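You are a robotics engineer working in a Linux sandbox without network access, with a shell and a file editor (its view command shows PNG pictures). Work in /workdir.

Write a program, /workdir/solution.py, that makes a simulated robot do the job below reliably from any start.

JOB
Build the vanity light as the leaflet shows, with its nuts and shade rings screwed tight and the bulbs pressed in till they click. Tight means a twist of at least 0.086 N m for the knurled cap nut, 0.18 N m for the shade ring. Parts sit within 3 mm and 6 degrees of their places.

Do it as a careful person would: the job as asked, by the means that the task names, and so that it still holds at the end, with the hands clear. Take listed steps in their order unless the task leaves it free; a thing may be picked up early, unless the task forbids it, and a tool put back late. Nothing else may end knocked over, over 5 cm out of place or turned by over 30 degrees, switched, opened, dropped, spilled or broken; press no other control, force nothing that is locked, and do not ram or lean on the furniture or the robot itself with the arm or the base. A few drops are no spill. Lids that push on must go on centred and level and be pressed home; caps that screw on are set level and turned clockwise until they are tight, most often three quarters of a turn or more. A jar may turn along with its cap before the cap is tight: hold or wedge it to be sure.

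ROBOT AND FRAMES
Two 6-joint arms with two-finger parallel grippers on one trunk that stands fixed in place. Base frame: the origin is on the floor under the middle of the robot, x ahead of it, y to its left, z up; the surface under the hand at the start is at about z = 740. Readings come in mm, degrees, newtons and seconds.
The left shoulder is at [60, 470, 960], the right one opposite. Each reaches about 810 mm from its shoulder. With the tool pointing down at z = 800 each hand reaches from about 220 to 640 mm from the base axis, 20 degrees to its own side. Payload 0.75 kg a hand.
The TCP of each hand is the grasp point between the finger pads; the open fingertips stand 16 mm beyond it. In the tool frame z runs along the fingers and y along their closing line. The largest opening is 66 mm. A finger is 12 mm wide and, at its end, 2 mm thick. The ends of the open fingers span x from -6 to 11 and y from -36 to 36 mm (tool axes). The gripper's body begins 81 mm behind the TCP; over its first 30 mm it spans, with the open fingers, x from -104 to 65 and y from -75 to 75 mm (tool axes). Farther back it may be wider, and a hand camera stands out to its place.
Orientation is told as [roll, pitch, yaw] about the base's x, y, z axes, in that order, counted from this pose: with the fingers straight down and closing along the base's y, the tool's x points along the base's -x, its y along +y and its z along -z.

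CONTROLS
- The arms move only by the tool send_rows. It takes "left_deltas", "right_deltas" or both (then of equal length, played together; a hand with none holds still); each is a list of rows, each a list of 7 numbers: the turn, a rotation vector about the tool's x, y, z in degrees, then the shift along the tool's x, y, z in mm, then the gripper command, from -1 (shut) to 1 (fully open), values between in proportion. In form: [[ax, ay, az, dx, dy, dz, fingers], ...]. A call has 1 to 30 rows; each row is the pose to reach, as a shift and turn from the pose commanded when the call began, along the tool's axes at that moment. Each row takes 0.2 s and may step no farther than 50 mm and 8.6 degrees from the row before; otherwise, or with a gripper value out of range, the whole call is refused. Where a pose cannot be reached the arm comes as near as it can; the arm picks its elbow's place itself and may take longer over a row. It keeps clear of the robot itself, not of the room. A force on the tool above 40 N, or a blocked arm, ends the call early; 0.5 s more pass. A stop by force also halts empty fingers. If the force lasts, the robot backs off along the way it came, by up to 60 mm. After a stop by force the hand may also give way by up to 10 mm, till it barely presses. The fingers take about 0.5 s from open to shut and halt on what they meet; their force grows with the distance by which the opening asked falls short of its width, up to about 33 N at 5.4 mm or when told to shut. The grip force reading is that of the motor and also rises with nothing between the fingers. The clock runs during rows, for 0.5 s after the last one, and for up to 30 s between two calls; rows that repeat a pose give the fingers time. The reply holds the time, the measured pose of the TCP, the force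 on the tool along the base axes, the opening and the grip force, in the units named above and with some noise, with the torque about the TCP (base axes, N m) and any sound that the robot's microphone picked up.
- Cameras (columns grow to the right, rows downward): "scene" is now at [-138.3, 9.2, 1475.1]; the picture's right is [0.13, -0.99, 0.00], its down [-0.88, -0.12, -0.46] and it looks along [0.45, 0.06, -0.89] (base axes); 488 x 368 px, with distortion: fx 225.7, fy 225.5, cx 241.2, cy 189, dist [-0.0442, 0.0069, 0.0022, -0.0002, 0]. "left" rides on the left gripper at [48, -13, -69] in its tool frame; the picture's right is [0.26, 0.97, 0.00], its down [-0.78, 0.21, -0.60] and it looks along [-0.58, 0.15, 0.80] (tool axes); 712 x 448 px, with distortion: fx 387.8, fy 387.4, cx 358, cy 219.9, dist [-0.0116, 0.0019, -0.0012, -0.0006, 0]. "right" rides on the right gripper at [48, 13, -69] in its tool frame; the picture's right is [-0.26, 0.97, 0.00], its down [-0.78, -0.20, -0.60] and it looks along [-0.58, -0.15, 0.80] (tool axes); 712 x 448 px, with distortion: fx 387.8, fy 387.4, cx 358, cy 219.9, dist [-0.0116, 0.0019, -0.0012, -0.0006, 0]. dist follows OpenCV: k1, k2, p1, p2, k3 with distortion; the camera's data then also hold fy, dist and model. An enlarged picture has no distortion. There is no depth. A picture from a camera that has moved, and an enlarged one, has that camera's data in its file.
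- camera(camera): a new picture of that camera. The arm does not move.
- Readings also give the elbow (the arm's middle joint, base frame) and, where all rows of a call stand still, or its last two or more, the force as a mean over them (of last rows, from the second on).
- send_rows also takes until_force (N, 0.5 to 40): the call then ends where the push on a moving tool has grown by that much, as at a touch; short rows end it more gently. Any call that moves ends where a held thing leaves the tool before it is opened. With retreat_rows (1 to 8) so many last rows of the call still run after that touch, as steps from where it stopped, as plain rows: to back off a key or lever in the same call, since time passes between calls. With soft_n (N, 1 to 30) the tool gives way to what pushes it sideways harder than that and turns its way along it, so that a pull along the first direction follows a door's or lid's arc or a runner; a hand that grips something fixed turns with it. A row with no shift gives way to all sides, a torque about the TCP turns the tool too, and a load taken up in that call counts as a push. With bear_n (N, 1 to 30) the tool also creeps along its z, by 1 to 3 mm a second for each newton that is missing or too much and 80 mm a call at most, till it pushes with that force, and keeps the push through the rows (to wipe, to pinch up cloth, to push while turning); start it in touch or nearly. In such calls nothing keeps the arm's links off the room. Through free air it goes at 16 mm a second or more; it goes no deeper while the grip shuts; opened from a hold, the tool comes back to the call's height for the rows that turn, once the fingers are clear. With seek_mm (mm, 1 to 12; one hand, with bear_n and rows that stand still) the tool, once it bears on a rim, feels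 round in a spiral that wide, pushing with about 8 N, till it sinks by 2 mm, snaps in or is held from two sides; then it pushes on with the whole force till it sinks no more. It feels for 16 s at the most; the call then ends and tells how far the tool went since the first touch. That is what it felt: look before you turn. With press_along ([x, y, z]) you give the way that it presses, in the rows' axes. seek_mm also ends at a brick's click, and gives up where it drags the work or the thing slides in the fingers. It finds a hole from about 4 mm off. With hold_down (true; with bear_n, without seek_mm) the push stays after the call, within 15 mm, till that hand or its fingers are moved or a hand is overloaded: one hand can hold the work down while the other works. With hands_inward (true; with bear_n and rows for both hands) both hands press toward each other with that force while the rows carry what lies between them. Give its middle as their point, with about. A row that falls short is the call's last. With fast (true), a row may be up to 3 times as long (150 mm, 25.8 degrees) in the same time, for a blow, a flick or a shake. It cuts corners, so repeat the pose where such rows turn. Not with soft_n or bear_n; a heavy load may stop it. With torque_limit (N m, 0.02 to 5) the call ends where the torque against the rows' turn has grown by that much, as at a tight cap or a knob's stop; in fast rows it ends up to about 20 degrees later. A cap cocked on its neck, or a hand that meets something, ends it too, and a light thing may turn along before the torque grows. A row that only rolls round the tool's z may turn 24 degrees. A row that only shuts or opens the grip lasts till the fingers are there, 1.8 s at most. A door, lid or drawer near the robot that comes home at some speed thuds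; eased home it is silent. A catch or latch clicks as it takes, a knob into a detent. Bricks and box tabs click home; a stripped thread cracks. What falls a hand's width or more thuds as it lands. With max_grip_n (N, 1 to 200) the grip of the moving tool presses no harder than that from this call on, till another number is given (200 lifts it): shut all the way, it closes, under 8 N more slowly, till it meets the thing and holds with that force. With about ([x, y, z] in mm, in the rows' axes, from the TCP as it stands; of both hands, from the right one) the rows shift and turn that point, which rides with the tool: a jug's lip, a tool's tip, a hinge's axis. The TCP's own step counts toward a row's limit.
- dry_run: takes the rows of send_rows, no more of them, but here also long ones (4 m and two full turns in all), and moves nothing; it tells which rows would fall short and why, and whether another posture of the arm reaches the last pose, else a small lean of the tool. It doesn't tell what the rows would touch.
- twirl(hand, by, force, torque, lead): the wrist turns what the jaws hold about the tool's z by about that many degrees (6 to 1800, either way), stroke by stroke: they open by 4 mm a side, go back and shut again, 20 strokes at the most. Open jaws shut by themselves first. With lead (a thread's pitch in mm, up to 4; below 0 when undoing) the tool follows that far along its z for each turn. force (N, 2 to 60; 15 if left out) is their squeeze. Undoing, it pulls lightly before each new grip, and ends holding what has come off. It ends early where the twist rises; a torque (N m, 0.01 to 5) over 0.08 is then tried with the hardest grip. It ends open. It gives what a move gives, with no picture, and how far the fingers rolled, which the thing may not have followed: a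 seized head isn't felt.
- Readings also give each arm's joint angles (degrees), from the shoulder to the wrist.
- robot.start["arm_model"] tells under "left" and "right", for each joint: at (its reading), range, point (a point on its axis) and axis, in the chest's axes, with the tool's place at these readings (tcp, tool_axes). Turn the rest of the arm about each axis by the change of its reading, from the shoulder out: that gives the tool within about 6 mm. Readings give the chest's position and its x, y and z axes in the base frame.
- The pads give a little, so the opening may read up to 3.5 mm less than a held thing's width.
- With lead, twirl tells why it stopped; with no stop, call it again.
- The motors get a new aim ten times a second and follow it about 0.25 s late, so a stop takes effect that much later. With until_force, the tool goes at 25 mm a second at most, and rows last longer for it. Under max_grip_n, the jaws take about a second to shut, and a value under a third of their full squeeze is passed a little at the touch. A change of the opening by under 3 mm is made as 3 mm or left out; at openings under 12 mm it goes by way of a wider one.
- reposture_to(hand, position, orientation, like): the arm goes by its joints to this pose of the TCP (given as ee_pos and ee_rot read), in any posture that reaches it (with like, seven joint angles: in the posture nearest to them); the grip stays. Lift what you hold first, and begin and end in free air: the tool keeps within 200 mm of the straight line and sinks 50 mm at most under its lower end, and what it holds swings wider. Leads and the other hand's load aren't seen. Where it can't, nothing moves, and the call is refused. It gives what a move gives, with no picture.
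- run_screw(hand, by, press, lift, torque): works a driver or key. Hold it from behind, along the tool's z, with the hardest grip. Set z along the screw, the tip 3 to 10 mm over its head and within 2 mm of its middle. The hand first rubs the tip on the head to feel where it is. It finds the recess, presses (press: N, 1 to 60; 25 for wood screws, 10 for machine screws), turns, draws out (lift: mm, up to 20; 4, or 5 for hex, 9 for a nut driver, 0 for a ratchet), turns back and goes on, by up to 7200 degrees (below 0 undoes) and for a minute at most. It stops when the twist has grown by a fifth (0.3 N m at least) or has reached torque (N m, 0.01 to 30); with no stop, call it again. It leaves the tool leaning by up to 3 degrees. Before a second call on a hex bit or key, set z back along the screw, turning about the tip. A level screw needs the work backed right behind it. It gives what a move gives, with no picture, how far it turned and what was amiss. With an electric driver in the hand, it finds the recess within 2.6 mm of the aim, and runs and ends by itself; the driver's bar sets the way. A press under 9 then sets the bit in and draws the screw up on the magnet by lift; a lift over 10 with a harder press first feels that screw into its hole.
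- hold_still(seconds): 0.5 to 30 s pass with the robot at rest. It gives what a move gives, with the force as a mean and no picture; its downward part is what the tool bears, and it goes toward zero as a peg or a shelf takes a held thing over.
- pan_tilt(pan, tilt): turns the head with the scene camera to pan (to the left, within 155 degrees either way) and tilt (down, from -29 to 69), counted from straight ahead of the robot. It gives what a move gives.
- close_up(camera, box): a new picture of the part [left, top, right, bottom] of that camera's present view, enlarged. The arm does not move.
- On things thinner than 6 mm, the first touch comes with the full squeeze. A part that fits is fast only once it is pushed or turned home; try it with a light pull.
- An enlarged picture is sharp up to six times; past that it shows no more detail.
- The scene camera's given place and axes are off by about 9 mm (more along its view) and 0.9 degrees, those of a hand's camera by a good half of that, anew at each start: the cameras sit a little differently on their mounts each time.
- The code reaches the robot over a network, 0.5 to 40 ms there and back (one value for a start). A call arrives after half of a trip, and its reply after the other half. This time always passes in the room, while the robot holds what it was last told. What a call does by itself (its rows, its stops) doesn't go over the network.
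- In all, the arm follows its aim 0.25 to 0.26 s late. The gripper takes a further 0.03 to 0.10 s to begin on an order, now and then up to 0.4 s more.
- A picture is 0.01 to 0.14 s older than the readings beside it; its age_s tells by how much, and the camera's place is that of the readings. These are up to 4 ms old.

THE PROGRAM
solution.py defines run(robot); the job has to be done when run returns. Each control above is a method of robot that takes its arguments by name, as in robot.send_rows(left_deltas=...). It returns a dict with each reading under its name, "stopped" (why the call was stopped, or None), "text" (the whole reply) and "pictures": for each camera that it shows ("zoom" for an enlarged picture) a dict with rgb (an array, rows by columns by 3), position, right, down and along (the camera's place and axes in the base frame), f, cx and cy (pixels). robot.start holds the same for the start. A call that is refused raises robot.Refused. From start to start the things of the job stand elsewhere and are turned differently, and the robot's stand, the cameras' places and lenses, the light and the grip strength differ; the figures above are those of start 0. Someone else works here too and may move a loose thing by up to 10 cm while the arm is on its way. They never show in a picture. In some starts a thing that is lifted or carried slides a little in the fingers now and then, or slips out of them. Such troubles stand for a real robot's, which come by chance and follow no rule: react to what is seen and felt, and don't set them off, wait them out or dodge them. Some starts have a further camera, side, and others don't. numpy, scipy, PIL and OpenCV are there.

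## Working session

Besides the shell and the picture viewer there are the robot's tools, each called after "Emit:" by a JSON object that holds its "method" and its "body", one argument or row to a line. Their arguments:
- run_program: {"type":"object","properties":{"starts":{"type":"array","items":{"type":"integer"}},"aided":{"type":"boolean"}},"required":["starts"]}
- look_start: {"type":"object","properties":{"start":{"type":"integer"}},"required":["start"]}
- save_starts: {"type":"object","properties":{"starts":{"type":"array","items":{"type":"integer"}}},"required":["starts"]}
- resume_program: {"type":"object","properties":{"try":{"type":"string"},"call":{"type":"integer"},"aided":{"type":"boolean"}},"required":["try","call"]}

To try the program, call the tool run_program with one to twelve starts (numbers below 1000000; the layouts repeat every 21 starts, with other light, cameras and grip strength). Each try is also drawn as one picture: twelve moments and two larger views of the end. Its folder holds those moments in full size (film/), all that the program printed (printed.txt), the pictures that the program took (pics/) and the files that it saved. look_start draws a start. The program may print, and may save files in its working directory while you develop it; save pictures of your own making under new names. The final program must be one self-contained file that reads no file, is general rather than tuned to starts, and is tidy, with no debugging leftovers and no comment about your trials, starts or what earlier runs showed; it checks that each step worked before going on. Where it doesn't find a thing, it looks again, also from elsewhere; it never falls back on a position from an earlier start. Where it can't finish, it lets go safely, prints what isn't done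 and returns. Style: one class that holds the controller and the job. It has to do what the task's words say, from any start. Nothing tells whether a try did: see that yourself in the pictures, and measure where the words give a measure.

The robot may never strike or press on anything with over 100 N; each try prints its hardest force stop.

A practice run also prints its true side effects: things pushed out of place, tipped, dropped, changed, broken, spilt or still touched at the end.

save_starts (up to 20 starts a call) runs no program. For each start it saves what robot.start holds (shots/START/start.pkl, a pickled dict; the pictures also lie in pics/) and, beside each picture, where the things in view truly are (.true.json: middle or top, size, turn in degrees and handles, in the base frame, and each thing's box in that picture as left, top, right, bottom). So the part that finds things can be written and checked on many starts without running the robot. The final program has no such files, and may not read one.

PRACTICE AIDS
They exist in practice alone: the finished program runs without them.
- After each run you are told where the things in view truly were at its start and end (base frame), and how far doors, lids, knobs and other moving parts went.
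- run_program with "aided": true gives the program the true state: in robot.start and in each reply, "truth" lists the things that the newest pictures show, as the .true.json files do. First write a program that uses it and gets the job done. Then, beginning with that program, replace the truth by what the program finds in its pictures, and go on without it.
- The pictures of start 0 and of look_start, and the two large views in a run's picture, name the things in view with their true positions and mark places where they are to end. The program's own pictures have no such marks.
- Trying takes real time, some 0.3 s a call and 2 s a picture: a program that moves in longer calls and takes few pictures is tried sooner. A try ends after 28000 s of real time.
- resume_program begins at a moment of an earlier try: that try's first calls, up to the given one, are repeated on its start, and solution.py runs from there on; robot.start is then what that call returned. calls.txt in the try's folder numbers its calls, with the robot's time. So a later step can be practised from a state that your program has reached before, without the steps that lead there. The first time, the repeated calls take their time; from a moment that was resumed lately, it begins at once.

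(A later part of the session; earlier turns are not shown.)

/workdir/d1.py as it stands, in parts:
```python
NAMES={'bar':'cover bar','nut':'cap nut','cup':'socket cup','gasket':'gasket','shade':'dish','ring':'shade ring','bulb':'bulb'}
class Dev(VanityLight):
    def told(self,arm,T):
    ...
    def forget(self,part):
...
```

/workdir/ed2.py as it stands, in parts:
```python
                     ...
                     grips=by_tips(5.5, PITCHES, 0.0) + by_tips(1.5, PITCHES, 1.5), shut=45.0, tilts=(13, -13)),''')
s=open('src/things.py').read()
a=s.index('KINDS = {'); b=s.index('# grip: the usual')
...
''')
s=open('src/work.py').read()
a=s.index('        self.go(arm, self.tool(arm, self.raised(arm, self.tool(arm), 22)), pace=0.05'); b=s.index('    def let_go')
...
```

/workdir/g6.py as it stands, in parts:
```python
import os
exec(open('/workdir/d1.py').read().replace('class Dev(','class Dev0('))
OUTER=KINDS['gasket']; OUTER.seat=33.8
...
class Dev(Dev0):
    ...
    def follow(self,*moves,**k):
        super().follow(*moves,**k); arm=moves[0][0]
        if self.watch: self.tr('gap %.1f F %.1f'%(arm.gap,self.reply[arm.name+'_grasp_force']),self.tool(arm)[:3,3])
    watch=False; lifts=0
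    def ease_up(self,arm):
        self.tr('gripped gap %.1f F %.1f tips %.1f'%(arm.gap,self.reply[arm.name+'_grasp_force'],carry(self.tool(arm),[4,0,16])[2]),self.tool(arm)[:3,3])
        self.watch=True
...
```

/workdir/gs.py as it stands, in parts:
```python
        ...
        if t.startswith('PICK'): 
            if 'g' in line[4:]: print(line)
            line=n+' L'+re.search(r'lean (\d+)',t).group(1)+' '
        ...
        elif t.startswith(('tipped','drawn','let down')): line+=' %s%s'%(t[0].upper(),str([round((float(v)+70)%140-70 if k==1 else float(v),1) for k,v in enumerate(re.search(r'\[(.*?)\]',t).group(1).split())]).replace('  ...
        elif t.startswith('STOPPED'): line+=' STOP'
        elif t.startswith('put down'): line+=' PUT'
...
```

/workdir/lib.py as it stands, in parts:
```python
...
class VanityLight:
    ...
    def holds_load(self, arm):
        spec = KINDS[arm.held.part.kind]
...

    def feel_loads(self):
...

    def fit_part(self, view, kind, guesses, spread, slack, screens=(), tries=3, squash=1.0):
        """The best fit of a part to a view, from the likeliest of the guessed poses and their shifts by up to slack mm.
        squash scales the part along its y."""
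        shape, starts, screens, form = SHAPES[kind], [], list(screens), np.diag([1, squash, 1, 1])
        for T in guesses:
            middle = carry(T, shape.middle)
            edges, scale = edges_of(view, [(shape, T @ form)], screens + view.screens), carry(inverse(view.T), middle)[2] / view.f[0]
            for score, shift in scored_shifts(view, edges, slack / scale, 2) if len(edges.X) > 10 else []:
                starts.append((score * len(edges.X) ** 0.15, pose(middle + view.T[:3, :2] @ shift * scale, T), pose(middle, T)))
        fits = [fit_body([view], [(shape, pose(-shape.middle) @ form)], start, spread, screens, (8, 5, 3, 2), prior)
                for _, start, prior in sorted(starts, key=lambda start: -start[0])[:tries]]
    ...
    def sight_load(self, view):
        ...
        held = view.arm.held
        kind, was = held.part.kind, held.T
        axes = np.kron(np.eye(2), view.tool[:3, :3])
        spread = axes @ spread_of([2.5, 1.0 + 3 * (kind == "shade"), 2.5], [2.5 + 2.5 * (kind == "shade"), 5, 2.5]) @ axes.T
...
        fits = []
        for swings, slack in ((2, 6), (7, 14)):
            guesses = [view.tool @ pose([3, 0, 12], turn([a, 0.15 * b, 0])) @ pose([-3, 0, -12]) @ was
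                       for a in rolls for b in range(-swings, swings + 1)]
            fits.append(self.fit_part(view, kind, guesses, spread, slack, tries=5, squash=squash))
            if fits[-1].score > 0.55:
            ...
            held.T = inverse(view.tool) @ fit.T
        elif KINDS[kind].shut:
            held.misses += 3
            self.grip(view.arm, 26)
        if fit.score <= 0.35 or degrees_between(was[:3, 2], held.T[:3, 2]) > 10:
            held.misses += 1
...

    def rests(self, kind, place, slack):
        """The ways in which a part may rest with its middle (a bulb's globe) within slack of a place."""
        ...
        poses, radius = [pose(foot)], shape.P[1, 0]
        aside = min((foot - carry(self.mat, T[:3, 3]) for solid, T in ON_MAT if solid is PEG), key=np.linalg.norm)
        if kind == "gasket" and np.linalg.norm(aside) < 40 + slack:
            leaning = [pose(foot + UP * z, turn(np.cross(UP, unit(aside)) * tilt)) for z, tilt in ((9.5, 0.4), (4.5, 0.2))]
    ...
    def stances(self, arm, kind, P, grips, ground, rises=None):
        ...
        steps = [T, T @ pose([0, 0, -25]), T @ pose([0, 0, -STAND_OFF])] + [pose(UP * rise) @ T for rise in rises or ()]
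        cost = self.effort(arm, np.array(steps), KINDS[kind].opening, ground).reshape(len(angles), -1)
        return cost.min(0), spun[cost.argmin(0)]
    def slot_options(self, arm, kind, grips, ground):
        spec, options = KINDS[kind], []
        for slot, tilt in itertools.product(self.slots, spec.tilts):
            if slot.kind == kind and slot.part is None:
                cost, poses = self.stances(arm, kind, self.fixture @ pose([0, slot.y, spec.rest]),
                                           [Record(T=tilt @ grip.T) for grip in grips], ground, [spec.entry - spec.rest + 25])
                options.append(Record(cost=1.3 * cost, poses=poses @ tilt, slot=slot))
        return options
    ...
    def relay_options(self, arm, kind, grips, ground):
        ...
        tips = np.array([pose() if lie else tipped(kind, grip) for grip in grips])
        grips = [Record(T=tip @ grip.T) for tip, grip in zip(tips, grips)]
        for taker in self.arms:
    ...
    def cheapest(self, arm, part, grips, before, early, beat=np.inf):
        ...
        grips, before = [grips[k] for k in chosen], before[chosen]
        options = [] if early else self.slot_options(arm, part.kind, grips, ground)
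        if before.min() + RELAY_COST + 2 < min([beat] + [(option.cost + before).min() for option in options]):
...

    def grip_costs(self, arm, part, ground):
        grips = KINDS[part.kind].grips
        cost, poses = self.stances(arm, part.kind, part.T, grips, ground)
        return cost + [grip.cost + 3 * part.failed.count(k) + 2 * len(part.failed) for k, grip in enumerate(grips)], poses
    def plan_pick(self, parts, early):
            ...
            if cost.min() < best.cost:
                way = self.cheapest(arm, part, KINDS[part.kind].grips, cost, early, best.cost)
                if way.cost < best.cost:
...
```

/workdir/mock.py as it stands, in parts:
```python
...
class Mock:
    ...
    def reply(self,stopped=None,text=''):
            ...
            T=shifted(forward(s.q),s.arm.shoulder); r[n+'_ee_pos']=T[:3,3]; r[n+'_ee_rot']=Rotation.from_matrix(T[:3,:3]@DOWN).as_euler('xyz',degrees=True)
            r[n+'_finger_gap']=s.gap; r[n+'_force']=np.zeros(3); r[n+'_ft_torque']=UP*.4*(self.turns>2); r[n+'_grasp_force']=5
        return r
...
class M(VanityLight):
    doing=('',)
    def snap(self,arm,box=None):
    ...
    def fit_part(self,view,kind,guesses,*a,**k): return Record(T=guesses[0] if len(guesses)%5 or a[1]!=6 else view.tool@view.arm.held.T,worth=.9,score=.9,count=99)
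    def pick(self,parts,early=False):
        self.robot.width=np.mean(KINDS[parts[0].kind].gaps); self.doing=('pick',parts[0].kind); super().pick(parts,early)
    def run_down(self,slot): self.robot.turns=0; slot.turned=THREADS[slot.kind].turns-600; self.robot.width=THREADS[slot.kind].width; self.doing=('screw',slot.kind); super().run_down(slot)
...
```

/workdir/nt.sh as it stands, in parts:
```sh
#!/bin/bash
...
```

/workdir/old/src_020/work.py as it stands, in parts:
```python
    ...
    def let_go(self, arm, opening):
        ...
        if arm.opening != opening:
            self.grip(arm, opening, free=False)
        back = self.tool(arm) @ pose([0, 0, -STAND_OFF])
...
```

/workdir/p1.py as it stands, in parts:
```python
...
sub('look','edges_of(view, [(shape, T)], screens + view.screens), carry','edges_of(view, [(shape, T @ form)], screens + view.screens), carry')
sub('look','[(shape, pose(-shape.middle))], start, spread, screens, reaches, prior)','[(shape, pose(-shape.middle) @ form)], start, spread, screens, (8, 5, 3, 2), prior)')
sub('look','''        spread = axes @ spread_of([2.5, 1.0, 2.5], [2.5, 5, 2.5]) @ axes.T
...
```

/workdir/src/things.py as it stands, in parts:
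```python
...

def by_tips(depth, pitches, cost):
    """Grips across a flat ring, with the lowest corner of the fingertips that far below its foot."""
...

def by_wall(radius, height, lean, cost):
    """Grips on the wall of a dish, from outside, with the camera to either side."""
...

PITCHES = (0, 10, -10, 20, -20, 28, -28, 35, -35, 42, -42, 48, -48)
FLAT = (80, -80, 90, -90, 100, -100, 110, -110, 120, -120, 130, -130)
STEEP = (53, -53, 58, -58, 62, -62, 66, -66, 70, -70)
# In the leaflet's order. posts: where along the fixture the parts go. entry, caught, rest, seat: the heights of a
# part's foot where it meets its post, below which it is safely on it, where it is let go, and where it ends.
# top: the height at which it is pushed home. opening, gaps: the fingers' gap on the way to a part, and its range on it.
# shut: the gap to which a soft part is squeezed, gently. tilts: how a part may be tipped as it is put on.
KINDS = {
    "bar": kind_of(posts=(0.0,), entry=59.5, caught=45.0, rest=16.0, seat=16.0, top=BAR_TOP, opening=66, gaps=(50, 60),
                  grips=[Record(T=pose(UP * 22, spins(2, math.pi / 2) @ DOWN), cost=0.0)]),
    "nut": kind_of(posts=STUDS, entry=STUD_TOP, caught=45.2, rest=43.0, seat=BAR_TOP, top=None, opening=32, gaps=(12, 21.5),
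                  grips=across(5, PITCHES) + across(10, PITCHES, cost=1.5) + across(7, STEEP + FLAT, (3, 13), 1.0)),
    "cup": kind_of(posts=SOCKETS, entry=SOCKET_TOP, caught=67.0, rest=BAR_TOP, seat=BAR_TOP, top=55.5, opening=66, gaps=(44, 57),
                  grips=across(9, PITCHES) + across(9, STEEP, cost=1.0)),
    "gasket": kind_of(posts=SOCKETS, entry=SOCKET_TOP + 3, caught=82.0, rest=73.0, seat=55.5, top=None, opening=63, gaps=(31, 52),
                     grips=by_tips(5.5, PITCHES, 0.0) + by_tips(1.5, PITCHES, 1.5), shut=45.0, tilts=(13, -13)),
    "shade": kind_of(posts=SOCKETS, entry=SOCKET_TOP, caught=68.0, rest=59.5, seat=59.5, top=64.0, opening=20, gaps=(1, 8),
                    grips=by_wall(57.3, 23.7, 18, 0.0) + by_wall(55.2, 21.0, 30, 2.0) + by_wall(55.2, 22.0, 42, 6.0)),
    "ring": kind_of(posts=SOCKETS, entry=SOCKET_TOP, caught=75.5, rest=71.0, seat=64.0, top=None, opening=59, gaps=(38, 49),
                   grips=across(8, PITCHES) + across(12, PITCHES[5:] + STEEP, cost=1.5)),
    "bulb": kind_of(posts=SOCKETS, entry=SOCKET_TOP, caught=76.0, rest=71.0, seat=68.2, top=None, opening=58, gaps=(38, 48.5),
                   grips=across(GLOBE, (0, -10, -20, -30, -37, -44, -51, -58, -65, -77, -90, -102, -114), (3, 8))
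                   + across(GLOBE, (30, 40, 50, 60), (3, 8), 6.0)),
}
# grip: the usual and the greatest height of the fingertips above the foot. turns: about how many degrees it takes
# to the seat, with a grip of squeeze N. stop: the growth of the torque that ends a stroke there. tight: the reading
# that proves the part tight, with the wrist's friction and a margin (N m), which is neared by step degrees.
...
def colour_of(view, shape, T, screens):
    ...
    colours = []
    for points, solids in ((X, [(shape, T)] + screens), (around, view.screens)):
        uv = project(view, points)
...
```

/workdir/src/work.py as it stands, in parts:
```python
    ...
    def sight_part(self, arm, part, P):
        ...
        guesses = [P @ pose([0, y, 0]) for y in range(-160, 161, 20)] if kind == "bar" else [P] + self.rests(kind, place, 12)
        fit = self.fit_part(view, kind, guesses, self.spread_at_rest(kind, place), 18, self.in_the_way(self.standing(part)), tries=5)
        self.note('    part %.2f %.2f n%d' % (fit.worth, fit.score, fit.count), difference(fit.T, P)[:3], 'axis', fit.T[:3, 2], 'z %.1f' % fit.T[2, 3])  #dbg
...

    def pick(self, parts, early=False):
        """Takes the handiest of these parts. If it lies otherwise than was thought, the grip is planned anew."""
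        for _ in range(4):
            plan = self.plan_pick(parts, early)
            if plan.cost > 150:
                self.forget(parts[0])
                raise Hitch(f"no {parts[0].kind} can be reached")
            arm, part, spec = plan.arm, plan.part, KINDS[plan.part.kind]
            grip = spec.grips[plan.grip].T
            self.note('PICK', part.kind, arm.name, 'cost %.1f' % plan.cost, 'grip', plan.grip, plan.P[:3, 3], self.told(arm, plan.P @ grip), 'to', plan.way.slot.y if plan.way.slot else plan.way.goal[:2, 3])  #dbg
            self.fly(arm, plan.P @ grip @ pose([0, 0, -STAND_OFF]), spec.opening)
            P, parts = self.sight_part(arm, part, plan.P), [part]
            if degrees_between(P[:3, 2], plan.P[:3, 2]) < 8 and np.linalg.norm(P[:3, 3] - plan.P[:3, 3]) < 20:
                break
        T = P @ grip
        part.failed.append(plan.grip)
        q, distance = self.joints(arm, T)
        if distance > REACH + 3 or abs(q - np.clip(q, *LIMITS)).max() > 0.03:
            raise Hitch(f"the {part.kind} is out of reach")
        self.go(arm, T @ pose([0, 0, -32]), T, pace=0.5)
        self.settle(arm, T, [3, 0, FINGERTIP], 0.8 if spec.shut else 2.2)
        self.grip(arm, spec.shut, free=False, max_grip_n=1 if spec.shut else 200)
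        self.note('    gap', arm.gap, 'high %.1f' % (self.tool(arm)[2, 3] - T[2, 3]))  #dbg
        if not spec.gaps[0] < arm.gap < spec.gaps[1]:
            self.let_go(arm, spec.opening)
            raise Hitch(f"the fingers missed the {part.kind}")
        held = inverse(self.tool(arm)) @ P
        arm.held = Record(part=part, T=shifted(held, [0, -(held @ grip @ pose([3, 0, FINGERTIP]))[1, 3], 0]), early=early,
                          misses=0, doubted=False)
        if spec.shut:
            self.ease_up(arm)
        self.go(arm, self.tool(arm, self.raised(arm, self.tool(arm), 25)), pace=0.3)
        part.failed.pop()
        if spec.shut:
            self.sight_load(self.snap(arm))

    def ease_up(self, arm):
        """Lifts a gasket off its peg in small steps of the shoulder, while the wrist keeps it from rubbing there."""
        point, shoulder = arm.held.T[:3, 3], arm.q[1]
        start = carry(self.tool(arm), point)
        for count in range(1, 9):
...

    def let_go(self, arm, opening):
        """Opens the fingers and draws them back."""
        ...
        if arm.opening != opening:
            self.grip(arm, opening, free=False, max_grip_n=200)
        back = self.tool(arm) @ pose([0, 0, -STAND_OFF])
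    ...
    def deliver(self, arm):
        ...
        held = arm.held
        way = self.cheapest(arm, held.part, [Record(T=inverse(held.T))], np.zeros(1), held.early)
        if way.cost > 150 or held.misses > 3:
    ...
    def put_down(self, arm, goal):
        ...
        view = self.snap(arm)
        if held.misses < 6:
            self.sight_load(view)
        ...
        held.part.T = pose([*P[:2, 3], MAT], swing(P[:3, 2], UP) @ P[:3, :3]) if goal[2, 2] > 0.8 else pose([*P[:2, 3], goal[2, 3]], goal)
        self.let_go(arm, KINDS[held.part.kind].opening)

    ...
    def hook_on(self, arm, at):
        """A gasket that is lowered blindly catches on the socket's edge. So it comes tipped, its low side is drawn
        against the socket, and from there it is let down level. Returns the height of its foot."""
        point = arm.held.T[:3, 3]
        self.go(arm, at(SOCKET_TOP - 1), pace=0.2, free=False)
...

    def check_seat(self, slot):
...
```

```bash
cd /workdir && W=130 ./nt.sh 021_start36 96 114 | grep -v 'calib\|hidden' | cut -d' ' -f1,3-
```

```text
[97 TR load [458.0, 521.0, 762.0] t 3
[97 load 0.75 n241 [-0.73 -0.43 10.64 -2.73 -1.93 3.65] at [3.1 -0.43 17.66] gap 43.5
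[98 put down [0.97 0.09 1.6 0.07 -0.28 0.33]
[100 PICK gasket left cost 4.7 grip 0 [454.05 520.14 749.] lean 0 d 401 q456 [4. 39. -5.] to 0.0
[102 part 0.80 0.80 n185 [-1.01 -0.35 3.88] axis [0.01 0. 1.] z 752.9
[103 settle [0.84 0.32 -0.46 -0.06 -0.07 0.12]
[104 gap 7.8 high 0.0
[105 DELIVER gasket cost 1.0 -140.0 lean 12 d 531 q456 [-9. 68. 3.]
[107 TR load [444.0, 113.0, 859.0] t 12
[107 load 0.76 n174 [1.48 -0.81 1.61 -0.55 -1.25 0.04] at [4.91 20.09 16.2] gap 7.8
[108 settle [0.09 -1.17 0.78 -0.04 0.04 0.22]
[109 settle [0.56 -0.39 3.08 0.12 -0.23 0.11]
[110 TR gap 7.8 F 29.2 [445.0, 112.0, 828.0] t 12
[110 tipped [1.44 -137.62 78.57] low [0.13 0.16] gap 7.8
[111 TR gap 7.8 F 29.2 [443.0, 110.0, 827.0] t 13
[111 drawn [-0.78 -140.42 76.43] gap 7.8
[111 let down [-0.78 -140.42 76.43] gap 7.8
[114 seat 0.82 0.82 n102 [-0.82 0.92 36.45] tilt 1.9 want 33.8
[114 TRUE [442.0, 111.0, 785.0] tilt 0 est-true [-7.5 -2.6 2.4]
[114 PICK gasket left cost 0.3 grip 2 [567.33 452.59 757.18] lean 10 d 473 q456 [1. 40. 10.] to 0.0
```

```bash
cd /workdir && python3 - <<'E'
import re,glob,numpy as np,collections
D=collections.defaultdict(list)
for f in glob.glob('runs/01[89]_start*/notes.txt')+glob.glob('runs/021_start*/notes.txt'):
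    for l in open(f):
        if 'PICK' in l: kind=l.split()[3]
        m=re.search(r'part (\S+) \S+ n\d+ \[.*\] axis \[(.*)\] z (\S+)',l)
        if m and float(m.group(1))>0.6 and float(m.group(2).split()[2])>0.995: D[kind].append(float(m.group(3)))
for k,v in D.items(): print(k,len(v),np.percentile(v,[0,10,25,50,75,90,100]).round(1))
E
sed -n '/^def fit_body/,$p' src/vision.py
```

```text
bar 12 [748.5 748.9 749.2 749.2 749.9 750.2 750.2]
cup 44 [740.7 748.  749.1 749.5 749.9 750.5 751.9]
gasket 79 [752.9 757.6 757.8 758.1 758.7 759.1 760.6]
nut 24 [740.7 747.4 748.3 749.5 750.2 750.8 751.7]
shade 18 [746.7 747.8 748.  748.7 749.3 749.6 750. ]
ring 16 [739.7 747.8 749.5 750.3 750.9 751.6 752. ]
def fit_body(views, solids, T, spread, screens=(), reaches=(10, 6, 3, 2), prior=None, trust=None):
    """Moves a body (solids posed in its frame, now at T) till its edges lie on those of the pictures.
    spread is the 6 x 6 covariance of the prior pose, in the terms of difference(). trust weighs the solids."""
    prior = T if prior is None else prior
    trust = np.ones(len(solids)) if trust is None else trust
    stiffness = np.linalg.inv(spread)
    result = Record(T=T, score=0.0, count=0, information=np.zeros((6, 6)))
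    for reach in reaches:
        found = []
        for view in views:
            edges = edges_of(view, [(s, T @ P) for s, P in solids], list(screens) + getattr(view, "screens", []))
            if len(edges.X):
                found.append((normal_rows(view, edges, T[:3, 3]), *edge_peaks(view, edges, reach + 2), trust[edges.owner]))
        if sum(len(rows) for rows, *_ in found) < 8:
            return Record(T=T, score=0.0, count=0, information=np.zeros((6, 6)))
        J, offset, worth, trusted = (np.concatenate(v) for v in zip(*found))
        known, step = difference(T, prior), np.zeros(6)
        for width in np.geomspace(reach * 0.6, max(reach * 0.25, 0.7), 5):
            miss = offset - (J @ step)[:, None]
            vote = worth * np.exp(-0.5 * (miss / width) ** 2)
            total = vote.sum(1)
            target = (vote * offset).sum(1) / np.maximum(total, 1e-9)
            weight = trusted * total / (total + 0.15) * np.minimum(total + 0.2, 1) / (2.0 * max(width, 1))
            information = J.T @ (J * weight[:, None])
            step = np.linalg.solve(information + stiffness, J.T @ (weight * target) - stiffness @ known)
        T = moved(T, step)
        miss = offset - (J @ step)[:, None]
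        result = Record(T=T, score=float((worth * np.exp(-0.5 * (miss / 1.0) ** 2)).max(1).mean()), count=len(J),
                        information=information)
    return result


def spread_of(shift, degrees):
    return np.diag(np.r_[np.broadcast_to(shift, 3), np.radians(np.broadcast_to(degrees, 3))] ** 2)


def edge_maps(image, slack):
    """For each of eight directions, how clearly an edge with that normal passes within slack pixels."""
    gx, gy = (cv2.Sobel(image, cv2.CV_32F, i, 1 - i, ksize=3, scale=1 / 8) for i in (1, 0))
    xx, xy, yy = ((a * b).mean(-1) for a, b in ((gx, gx), (gx, gy), (gy, gy)))
    total, maps = xx + yy + 1e-9, []
    disc = cv2.getStructuringElement(cv2.MORPH_ELLIPSE, (2 * slack + 1,) * 2)
    for a in np.arange(8) * math.pi / 8:
        c, s = np.float32(math.cos(a)), np.float32(math.sin(a))
        across = c * c * xx + 2 * c * s * xy + s * s * yy
        clear = across / (across + np.float32(0.03 ** 2)) * (across / total) ** 4
        maps.append(cv2.GaussianBlur(cv2.dilate(clear, disc), (0, 0), 0.5 + 0.5 * slack))
    return np.array(maps)


def direction_bins(normals):
    return np.round(np.arctan2(normals[:, 1], normals[:, 0]) / (math.pi / 8)).astype(int) % 8


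def best_places(score, count, apart, least=0.0):
    """The (row, column) of the highest peaks of a score map."""
    score, found = score.copy(), []
    for _ in range(count):
        row, column = np.unravel_index(np.argmax(score), score.shape)
        if score[row, column] <= least:
            break
        found.append((row, column))
        score[max(row - apart, 0):row + apart + 1, max(column - apart, 0):column + apart + 1] = -1
    return found


def view_maps(view):
    """The edge maps of a view, at half its size."""
    if not hasattr(view, "maps"):
        view.maps = edge_maps(cv2.resize(view.image, None, fx=0.5, fy=0.5, interpolation=cv2.INTER_AREA), 1)
    return view.maps


def scored_shifts(view, edges, radius, count):
    """The shifts in the picture, up to radius pixels, under which the edge points fit it best, with their scores."""
    r = int(radius / 2) + 1
    corners = np.round(edges.uv / 2 - 0.25).astype(int) - r
    low, high = corners.min(0), corners.max(0) + 2 * r + 1
    maps = view_maps(view)[:, max(low[1], 0):high[1], max(low[0], 0):high[0]]
    before = np.maximum(-low, 0)
    maps = np.pad(maps, [(0, 0), *zip(before[::-1], (high - low - before)[::-1] - maps.shape[1:])], constant_values=0.25)
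    score = np.zeros((2 * r + 1,) * 2, np.float32)
    for k, (u, v) in zip(direction_bins(edges.normal), corners - low):
        score += maps[k, v:v + 2 * r + 1, u:u + 2 * r + 1]
    return [(score[row, column] / len(edges.uv), 2.0 * np.array([column - r, row - r]))
            for row, column in best_places(score, count, 4)]
```

```bash
cd /workdir && cat > ed3.py <<'E'
from sub import sub
import re
s=open('src/things.py').read()
a=s.index('def by_tips'); b=s.index('def by_wall')
s=s[:a]+'''def by_rim(depth, pitches):
    """Grips across a flat ring, with the lowest corner of the fingertips that far below its foot."""
    shifts = np.clip(0.1 * np.array(pitches), -2, 2)
    return [across((5 - abs(shift)) * math.sin(math.radians(abs(pitch))) - depth, [pitch], (4.2 - shift, FINGERTIP))[0]
            for pitch, shift in zip(pitches, shifts)]


'''+s[b:]
a=s.index('def by_wall'); b=s.index('PITCHES = (0')
s=s[:a]+'''def by_wall(radius, height, lean, cost, pitch=0):
    """Grips on a wall that leans outward, with the camera to either side."""
    R, height = spins(1, math.radians(pitch)) @ DOWN, height + 5 * math.sin(math.radians(abs(pitch)))
    return [Record(T=pose([radius, 0, height], spins(1, math.radians(lean)) @ spins(2, side * math.pi / 2) @ R)
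                   @ pose([-4, 0, -FINGERTIP]), cost=cost) for side in (1, -1)]


def holds(opening, gaps, grips, squashes=False):
    """Gives grips the fingers' gap on the way to the part, and its range on it."""
    return [Record(opening=opening, gaps=gaps, squashes=squashes, **vars(grip)) for grip in grips]


def regrip(grip, T):
    return Record(**{**vars(grip), "T": T})


'''+s[b:]
a=s.index('# In the leaflet'); b=s.index('# grip: the usual')
s=s[:a]+'''# In the leaflet's order. posts: where along the fixture the parts go. entry, caught, rest, seat: the heights of a
# part's foot where it meets its post, below which it is safely on it, where it is let go, and where it ends.
# top: the height at which it is pushed home. tilt: how far it is tipped as it is put on.
KINDS = {
    "bar": Record(posts=(0.0,), entry=59.5, caught=45.0, rest=16.0, seat=16.0, top=BAR_TOP, tilt=0,
                  grips=holds(66, (50, 60), [Record(T=pose(UP * 22, spins(2, math.pi / 2) @ DOWN), cost=0.0)])),
    "nut": Record(posts=STUDS, entry=STUD_TOP, caught=45.2, rest=43.0, seat=BAR_TOP, top=None, tilt=0,
                  grips=holds(32, (12, 21.5), across(5, PITCHES) + across(10, PITCHES, cost=1.5) + across(7, STEEP + FLAT, (3, 13), 1.0))),
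    "cup": Record(posts=SOCKETS, entry=SOCKET_TOP, caught=67.0, rest=BAR_TOP, seat=BAR_TOP, top=55.5, tilt=0,
                  grips=holds(66, (44, 57), across(9, PITCHES) + across(9, STEEP, cost=1.0))),
    "gasket": Record(posts=SOCKETS, entry=SOCKET_TOP + 3, caught=82.0, rest=78.5, seat=55.5, top=None, tilt=-12,
                     grips=holds(20, (4, 11), [grip for pitch in (0, 10, -10, 20, -20, 28, -28) for grip in by_wall(20.9, -3, 0, 0.0, pitch)])),
    "shade": Record(posts=SOCKETS, entry=SOCKET_TOP, caught=68.0, rest=59.5, seat=59.5, top=64.0, tilt=0,
                    grips=holds(20, (1, 8), by_wall(57.3, 23.7, 18, 0.0) + by_wall(55.2, 21.0, 30, 2.0) + by_wall(55.2, 22.0, 42, 6.0))),
    "ring": Record(posts=SOCKETS, entry=SOCKET_TOP, caught=75.5, rest=71.0, seat=64.0, top=None, tilt=0,
                   grips=holds(59, (38, 49), across(8, PITCHES) + across(12, PITCHES[5:] + STEEP, cost=1.5))),
    "bulb": Record(posts=SOCKETS, entry=SOCKET_TOP, caught=76.0, rest=71.0, seat=68.2, top=None, tilt=0,
                   grips=holds(58, (38, 48.5), across(GLOBE, (0, -10, -20, -30, -37, -44, -51, -58, -65, -77, -90, -102, -114), (3, 8))
                               + across(GLOBE, (30, 40, 50, 60), (3, 8), 6.0))),
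}
# A gasket stays round only when it is held by its wall, for which a peg or socket in it leaves no room.
RIM_GRIPS = holds(63, (15, 52), by_rim(4.0, PITCHES), squashes=True)
'''+s[b:]
open('src/things.py','w').write(s)

sub('job','''        spec = KINDS[arm.held.part.kind]
        return arm.gap > spec.gaps[0] and (spec.shut or self.reply[arm.name + "_grasp_force"] > 4)
''','''        return arm.gap > arm.held.grip.gaps[0] and self.reply[arm.name + "_grasp_force"] > 4
''')
sub('plan','KINDS[kind].opening, ground)','grips[0].opening, ground)')
sub('plan','''        for slot, tilt in itertools.product(self.slots, spec.tilts):
            if slot.kind == kind and slot.part is None:
                cost, poses = self.stances(arm, kind, self.fixture @ pose([0, slot.y, spec.rest]),
                                           [Record(T=tilt @ grip.T) for grip in grips], ground, [spec.entry - spec.rest + 25])
''','''        tilt = pose(R=spins(1, math.radians(spec.tilt)))
        for slot in self.slots:
            if slot.kind == kind and slot.part is None:
                cost, poses = self.stances(arm, kind, self.fixture @ pose([0, slot.y, spec.rest]),
                                           [regrip(grip, tilt @ grip.T) for grip in grips], ground, [spec.entry - spec.rest + 25])
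''')
sub('plan','[Record(T=tip @ grip.T) for tip','[regrip(grip, tip @ grip.T) for tip')
sub('plan','options = [] if early else self','options = [] if early or grips[0].squashes else self')
sub('plan','''    def grip_costs(self, arm, part, ground):
        grips = KINDS[part.kind].grips
''','''    def grips_for(self, part):
        threaded = part.kind == "gasket" and (part.T[2, 3] > MAT + 25 or np.linalg.norm(self.past_peg(part.T[:3, 3])) < 46)
        return RIM_GRIPS if threaded else KINDS[part.kind].grips

    def grip_costs(self, arm, part, ground):
        grips = self.grips_for(part)
''')
sub('plan','self.cheapest(arm, part, KINDS[part.kind].grips, cost','self.cheapest(arm, part, self.grips_for(part), cost')
sub('survey','''        aside = min((foot - carry(self.mat, T[:3, 3]) for solid, T in ON_MAT if solid is PEG), key=np.linalg.norm)
''','''        aside = self.past_peg(place)
''')
sub('survey','''    def rests(self''','''    def past_peg(self, place):
        """The level way to a place from the nearest of the gaskets' pegs."""
        return min(((place - carry(self.mat, T[:3, 3])) * [1, 1, 0] for shape, T in ON_MAT if shape is PEG), key=np.linalg.norm)

    def rests(self''')
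sub('look',''', screens=(), tries=3, squash=1.0):
        """The best fit of a part to a view, from the likeliest of the guessed poses and their shifts by up to slack mm.
        squash scales the part along its y."""
        shape, starts, screens, form = SHAPES[kind], [], list(screens), np.diag([1, squash, 1, 1])''',''', screens=(), tries=3):
        """The best fit of a part to a view, from the likeliest of the guessed poses and their shifts by up to slack mm."""
        shape, starts, screens = SHAPES[kind], [], list(screens)''')
sub('look','[(shape, T @ form)]','[(shape, T)]')
sub('look','pose(-shape.middle) @ form)]','pose(-shape.middle))]')
sub('look','''        kind, was = held.part.kind, held.T
''','''        kind, was, by_side = held.part.kind, held.T, held.part.kind in ("gasket", "shade")
''')
sub('look','''[2.5, 1.0 + 3 * (kind == "shade"), 2.5], [2.5 + 2.5 * (kind == "shade"), 5, 2.5]''','''[2.5, 1.0 + 3 * by_side, 2.5], [2.5 + 2.5 * by_side, 5, 2.5]''')
sub('look','''        rolls, squash = np.arange(-2, 3) * 0.12 if kind == "shade" else (0,), min((view.gap + 1) / 50.2, 1) if KINDS[kind].shut else 1
        fits = []
''','''        rolls, fits = np.arange(-2, 3) * 0.12 if by_side else (0,), []
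''')
sub('look',', tries=5, squash=squash)',', tries=5)')
sub('look','''        elif KINDS[kind].shut:
            held.misses += 3
            self.grip(view.arm, 26)
''','')
s=open('src/work.py').read()
a=s.index('    def pick('); b=s.index('    def let_go')
s=s[:a]+'''    def pick(self, parts, early=False):
        """Takes the handiest of these parts. If it lies otherwise than was thought, the grip is planned anew."""
        for _ in range(4):
            plan = self.plan_pick(parts, early)
            if plan.cost > 150:
                self.forget(parts[0])
                raise Hitch(f"no {parts[0].kind} can be reached")
            arm, part, grip = plan.arm, plan.part, self.grips_for(plan.part)[plan.grip]
            self.note('PICK', part.kind, arm.name, 'cost %.1f' % plan.cost, 'grip', plan.grip, plan.P[:3, 3], self.told(arm, plan.P @ grip.T), 'to', plan.way.slot.y if plan.way.slot else plan.way.goal[:2, 3])  #dbg
            self.fly(arm, plan.P @ grip.T @ pose([0, 0, -STAND_OFF]), grip.opening)
            P, parts = self.sight_part(arm, part, plan.P), [part]
            if degrees_between(P[:3, 2], plan.P[:3, 2]) < 8 and np.linalg.norm(P[:3, 3] - plan.P[:3, 3]) < 20:
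                break
        part.failed.append(plan.grip)
        self.take(arm, part, P, grip, early)
        part.failed.pop()

    def take(self, arm, part, P, grip, early):
        """Goes on to a part at the pose P, grips it and lifts it."""
        T = P @ grip.T
        q, distance = self.joints(arm, T)
        if distance > REACH + 3 or abs(q - np.clip(q, *LIMITS)).max() > 0.03:
            raise Hitch(f"the {part.kind} is out of reach")
        self.go(arm, T @ pose([0, 0, -32]), T, pace=0.5)
        self.settle(arm, T, [3, 0, FINGERTIP], 0.9 if grip.squashes else 2.2)
        self.grip(arm, self.shut, free=False, max_grip_n=200)
        self.note('    gap', arm.gap, 'high %.1f' % (self.tool(arm)[2, 3] - T[2, 3]))  #dbg
        if not grip.gaps[0] < arm.gap < grip.gaps[1]:
            self.let_go(arm, grip.opening)
            raise Hitch(f"the fingers missed the {part.kind}")
        held = inverse(self.tool(arm)) @ P
        held = shifted(held, [0, -(held @ grip.T @ pose([3, 0, FINGERTIP]))[1, 3], 0])
        if grip.squashes:
            self.ease_up(arm, held[:3, 3])
        arm.held = Record(part=part, T=held, grip=grip, early=early, misses=0, doubted=False)
        self.go(arm, self.tool(arm, self.raised(arm, self.tool(arm), 25)), pace=0.3)

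    def ease_up(self, arm, point):
        """Starts a gasket up its peg in small steps of the shoulder, while the wrist keeps it from rubbing there."""
        start, shoulder = carry(self.tool(arm), point), arm.q[1]
        for count in range(1, 9):
            gone = carry(self.tool(arm), point) - start
            self.note('      ease', gone)  #dbg
            if gone[2] > self.eased:
                break
            q = arm.q + self.wrist_step(arm, point, -gone, np.eye(6)[1] * -EASE * (1 if gone[2] > 0.5 else 0.4))
            q[1] = shoulder - count * EASE
            self.follow((arm, [(q, None)]), free=False)

'''+s[b:]
open('src/work.py','w').write(s)
sub('work','[Record(T=inverse(held.T))]','[regrip(held.grip, inverse(held.T))]')
sub('work','if held.misses < 6:','if held.misses < 6 and not held.grip.squashes:')
sub('work','self.let_go(arm, KINDS[held.part.kind].opening)','self.let_go(arm, held.grip.opening)')
sub('work','''        self.let_go(arm, spec.opening)
        slot.done''','''        self.let_go(arm, held.grip.opening)
        slot.done''')
sub('work','''        against the socket, and from there it is let down level. Returns the height of its foot."""''','''        against the socket, from where it can only fall home. Returns the height of its foot."""''')
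s=open('src/work.py').read()
a=s.index('        point = arm.held.T[:3, 3]\n        self.go(arm, at(SOCKET'); b=s.index('    def check_seat')
s=s[:a]+'''        rest, part = KINDS["gasket"].rest, arm.held.part
        goal = at(rest) @ arm.held.T
        self.go(arm, at(rest), pace=0.2, free=False)
        high = self.pose_of(part)[2, 3] - goal[2, 3]
        if high > 1.5:
            self.go(arm, at(rest - high), pace=0.2, free=False)
        self.note('    tipped', (inverse(self.fixture) @ self.pose_of(part))[:3, 3], 'gap', arm.gap)  #dbg
        draw = goal[:3, 3] - 20 * goal[:3, 2] - self.pose_of(part)[:3, 3]
        self.follow((arm, [(arm.q + self.wrist_step(arm, arm.held.T[:3, 3], draw), None)]), free=False)
        self.note('    drawn', (inverse(self.fixture) @ self.pose_of(part))[:3, 3], 'gap', arm.gap)  #dbg
        return self.pose_of(part)[2, 3] - MAT

'''+s[b:]
open('src/work.py','w').write(s)
sub('work','self.grip(arm, opening, free=False, max_grip_n=200)','self.grip(arm, opening, free=False)')
E
python3 ed3.py && cat > g7.py <<'E'
import os
exec(open('/workdir/d1.py').read().replace('class Dev(','class Dev0('))
KINDS['gasket'].seat=33.8
class Dev(Dev0):
    def tr(self,tag,c):
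        L=[t for t in self.robot.__dict__.get('truth',[]) if 'gasket' in t['name']]
        t=min(L,key=lambda t:np.linalg.norm((c-t['centre'])[:2])) if L else dict(centre=None,tilt=None)
        self.note('  TR',tag,t['centre'],'t',t['tilt'])
    def follow(self,*moves,**k):
        arm=moves[0][0]
        try: super().follow(*moves,**k)
        finally:
            if self.watch: self.tr('gap %.1f F %.1f'%(arm.gap,self.reply[arm.name+'_grasp_force']),self.tool(arm)[:3,3])
    watch=False; trials=0; shut=0; eased=1.5
    def ease_up(self,arm,point):
        self.tr('gripped gap %.1f F %.1f tips %.1f'%(arm.gap,self.reply[arm.name+'_grasp_force'],carry(self.tool(arm),[4,0,16])[2]),self.tool(arm)[:3,3])
        self.watch=True
        super().ease_up(arm,point)
        if self.shut:
            if self.eased<3: self.go(arm,self.tool(arm,self.raised(arm,self.tool(arm),12)),pace=0.3,free=False)
            self.grip(arm,0,free=False)
    def take(self,arm,part,P,grip,early):
        self.shut=0
        if grip.squashes:
            how='ABCE'[(self.num+self.trials)%4]; self.trials+=1; self.note('HOW',how)
            self.shut,self.eased={'A':(0,1.5),'B':(42.5,1.5),'C':(42.5,7),'E':(0,7)}[how]
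            if self.shut: grip=regrip(grip,pose(-2*UP)@grip.T)
        try: super().take(arm,part,P,grip,early)
        finally: self.watch=False
    def sight_load(self,view):
        self.tr('load',view.tool[:3,3]); super().sight_load(view)
    def hook_on(self,arm,at):
        self.watch=True
        try: return super().hook_on(arm,at)
        finally: self.watch=False
    def main(self):
        self.num=int(os.getcwd().split('start')[-1])
        self.survey()
        for s in self.slots:
            if s.kind in('bar','nut','cup'): s.done=True
        self.perched=lambda:[]
        def step():
            self.robot.keep=lambda:None; self.advance('gasket')
        self.persist(lambda:self.robot.t>230 or all(s.done for s in self.slots if s.kind=='gasket'),step)
        self.note('END',[(t['centre'],t['tilt']) for t in self.robot.truth if 'gasket' in t['name']])
E
sed -i "s/    doing=('',)/    doing=('',); shut=0; eased=1.5/; s/    def pick(self,parts,early=False):/    def take(self,arm,part,P,grip,early): self.robot.width=np.mean(grip.gaps); super().take(arm,part,P,grip,early)\n    def pick(self,parts,early=False):/; s/self.robot.width=np.mean(KINDS\[parts\[0\].kind\].gaps); //" mock.py
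sed -i "s/        elif t.startswith('STOPPED')/        elif t.startswith('HOW'): line+=t[4]+' '\n        elif t.startswith('END'): print(line); line=t\n        elif t.startswith('gap'): line+='(g%s h%s)'%(t.split()[1],t.split()[3])\n        elif t.startswith('STOPPED')/; s/if 'g' in line\[4:\]: print(line)/if '(g' in line or 'H:' in line: print(line)/" gs.py
python3 build.py lib && timeout 900 python3 mock.py 3 6 9 19 2>&1 | cut -c1-220 | tail -40
```

```text
The vanity light is built.
3 robot s 665 calls 407 pics 74 real 20 {('pick', 'ring'): (-1, 347), ('fly', 'deliver', 'shade'): (3, 394)}
The vanity light is built.
6 robot s 676 calls 419 pics 80 real 24 {}
The vanity light is built.
9 robot s 640 calls 395 pics 74 real 21 {}
The vanity light is built.
19 robot s 657 calls 405 pics 76 real 21 {}
```

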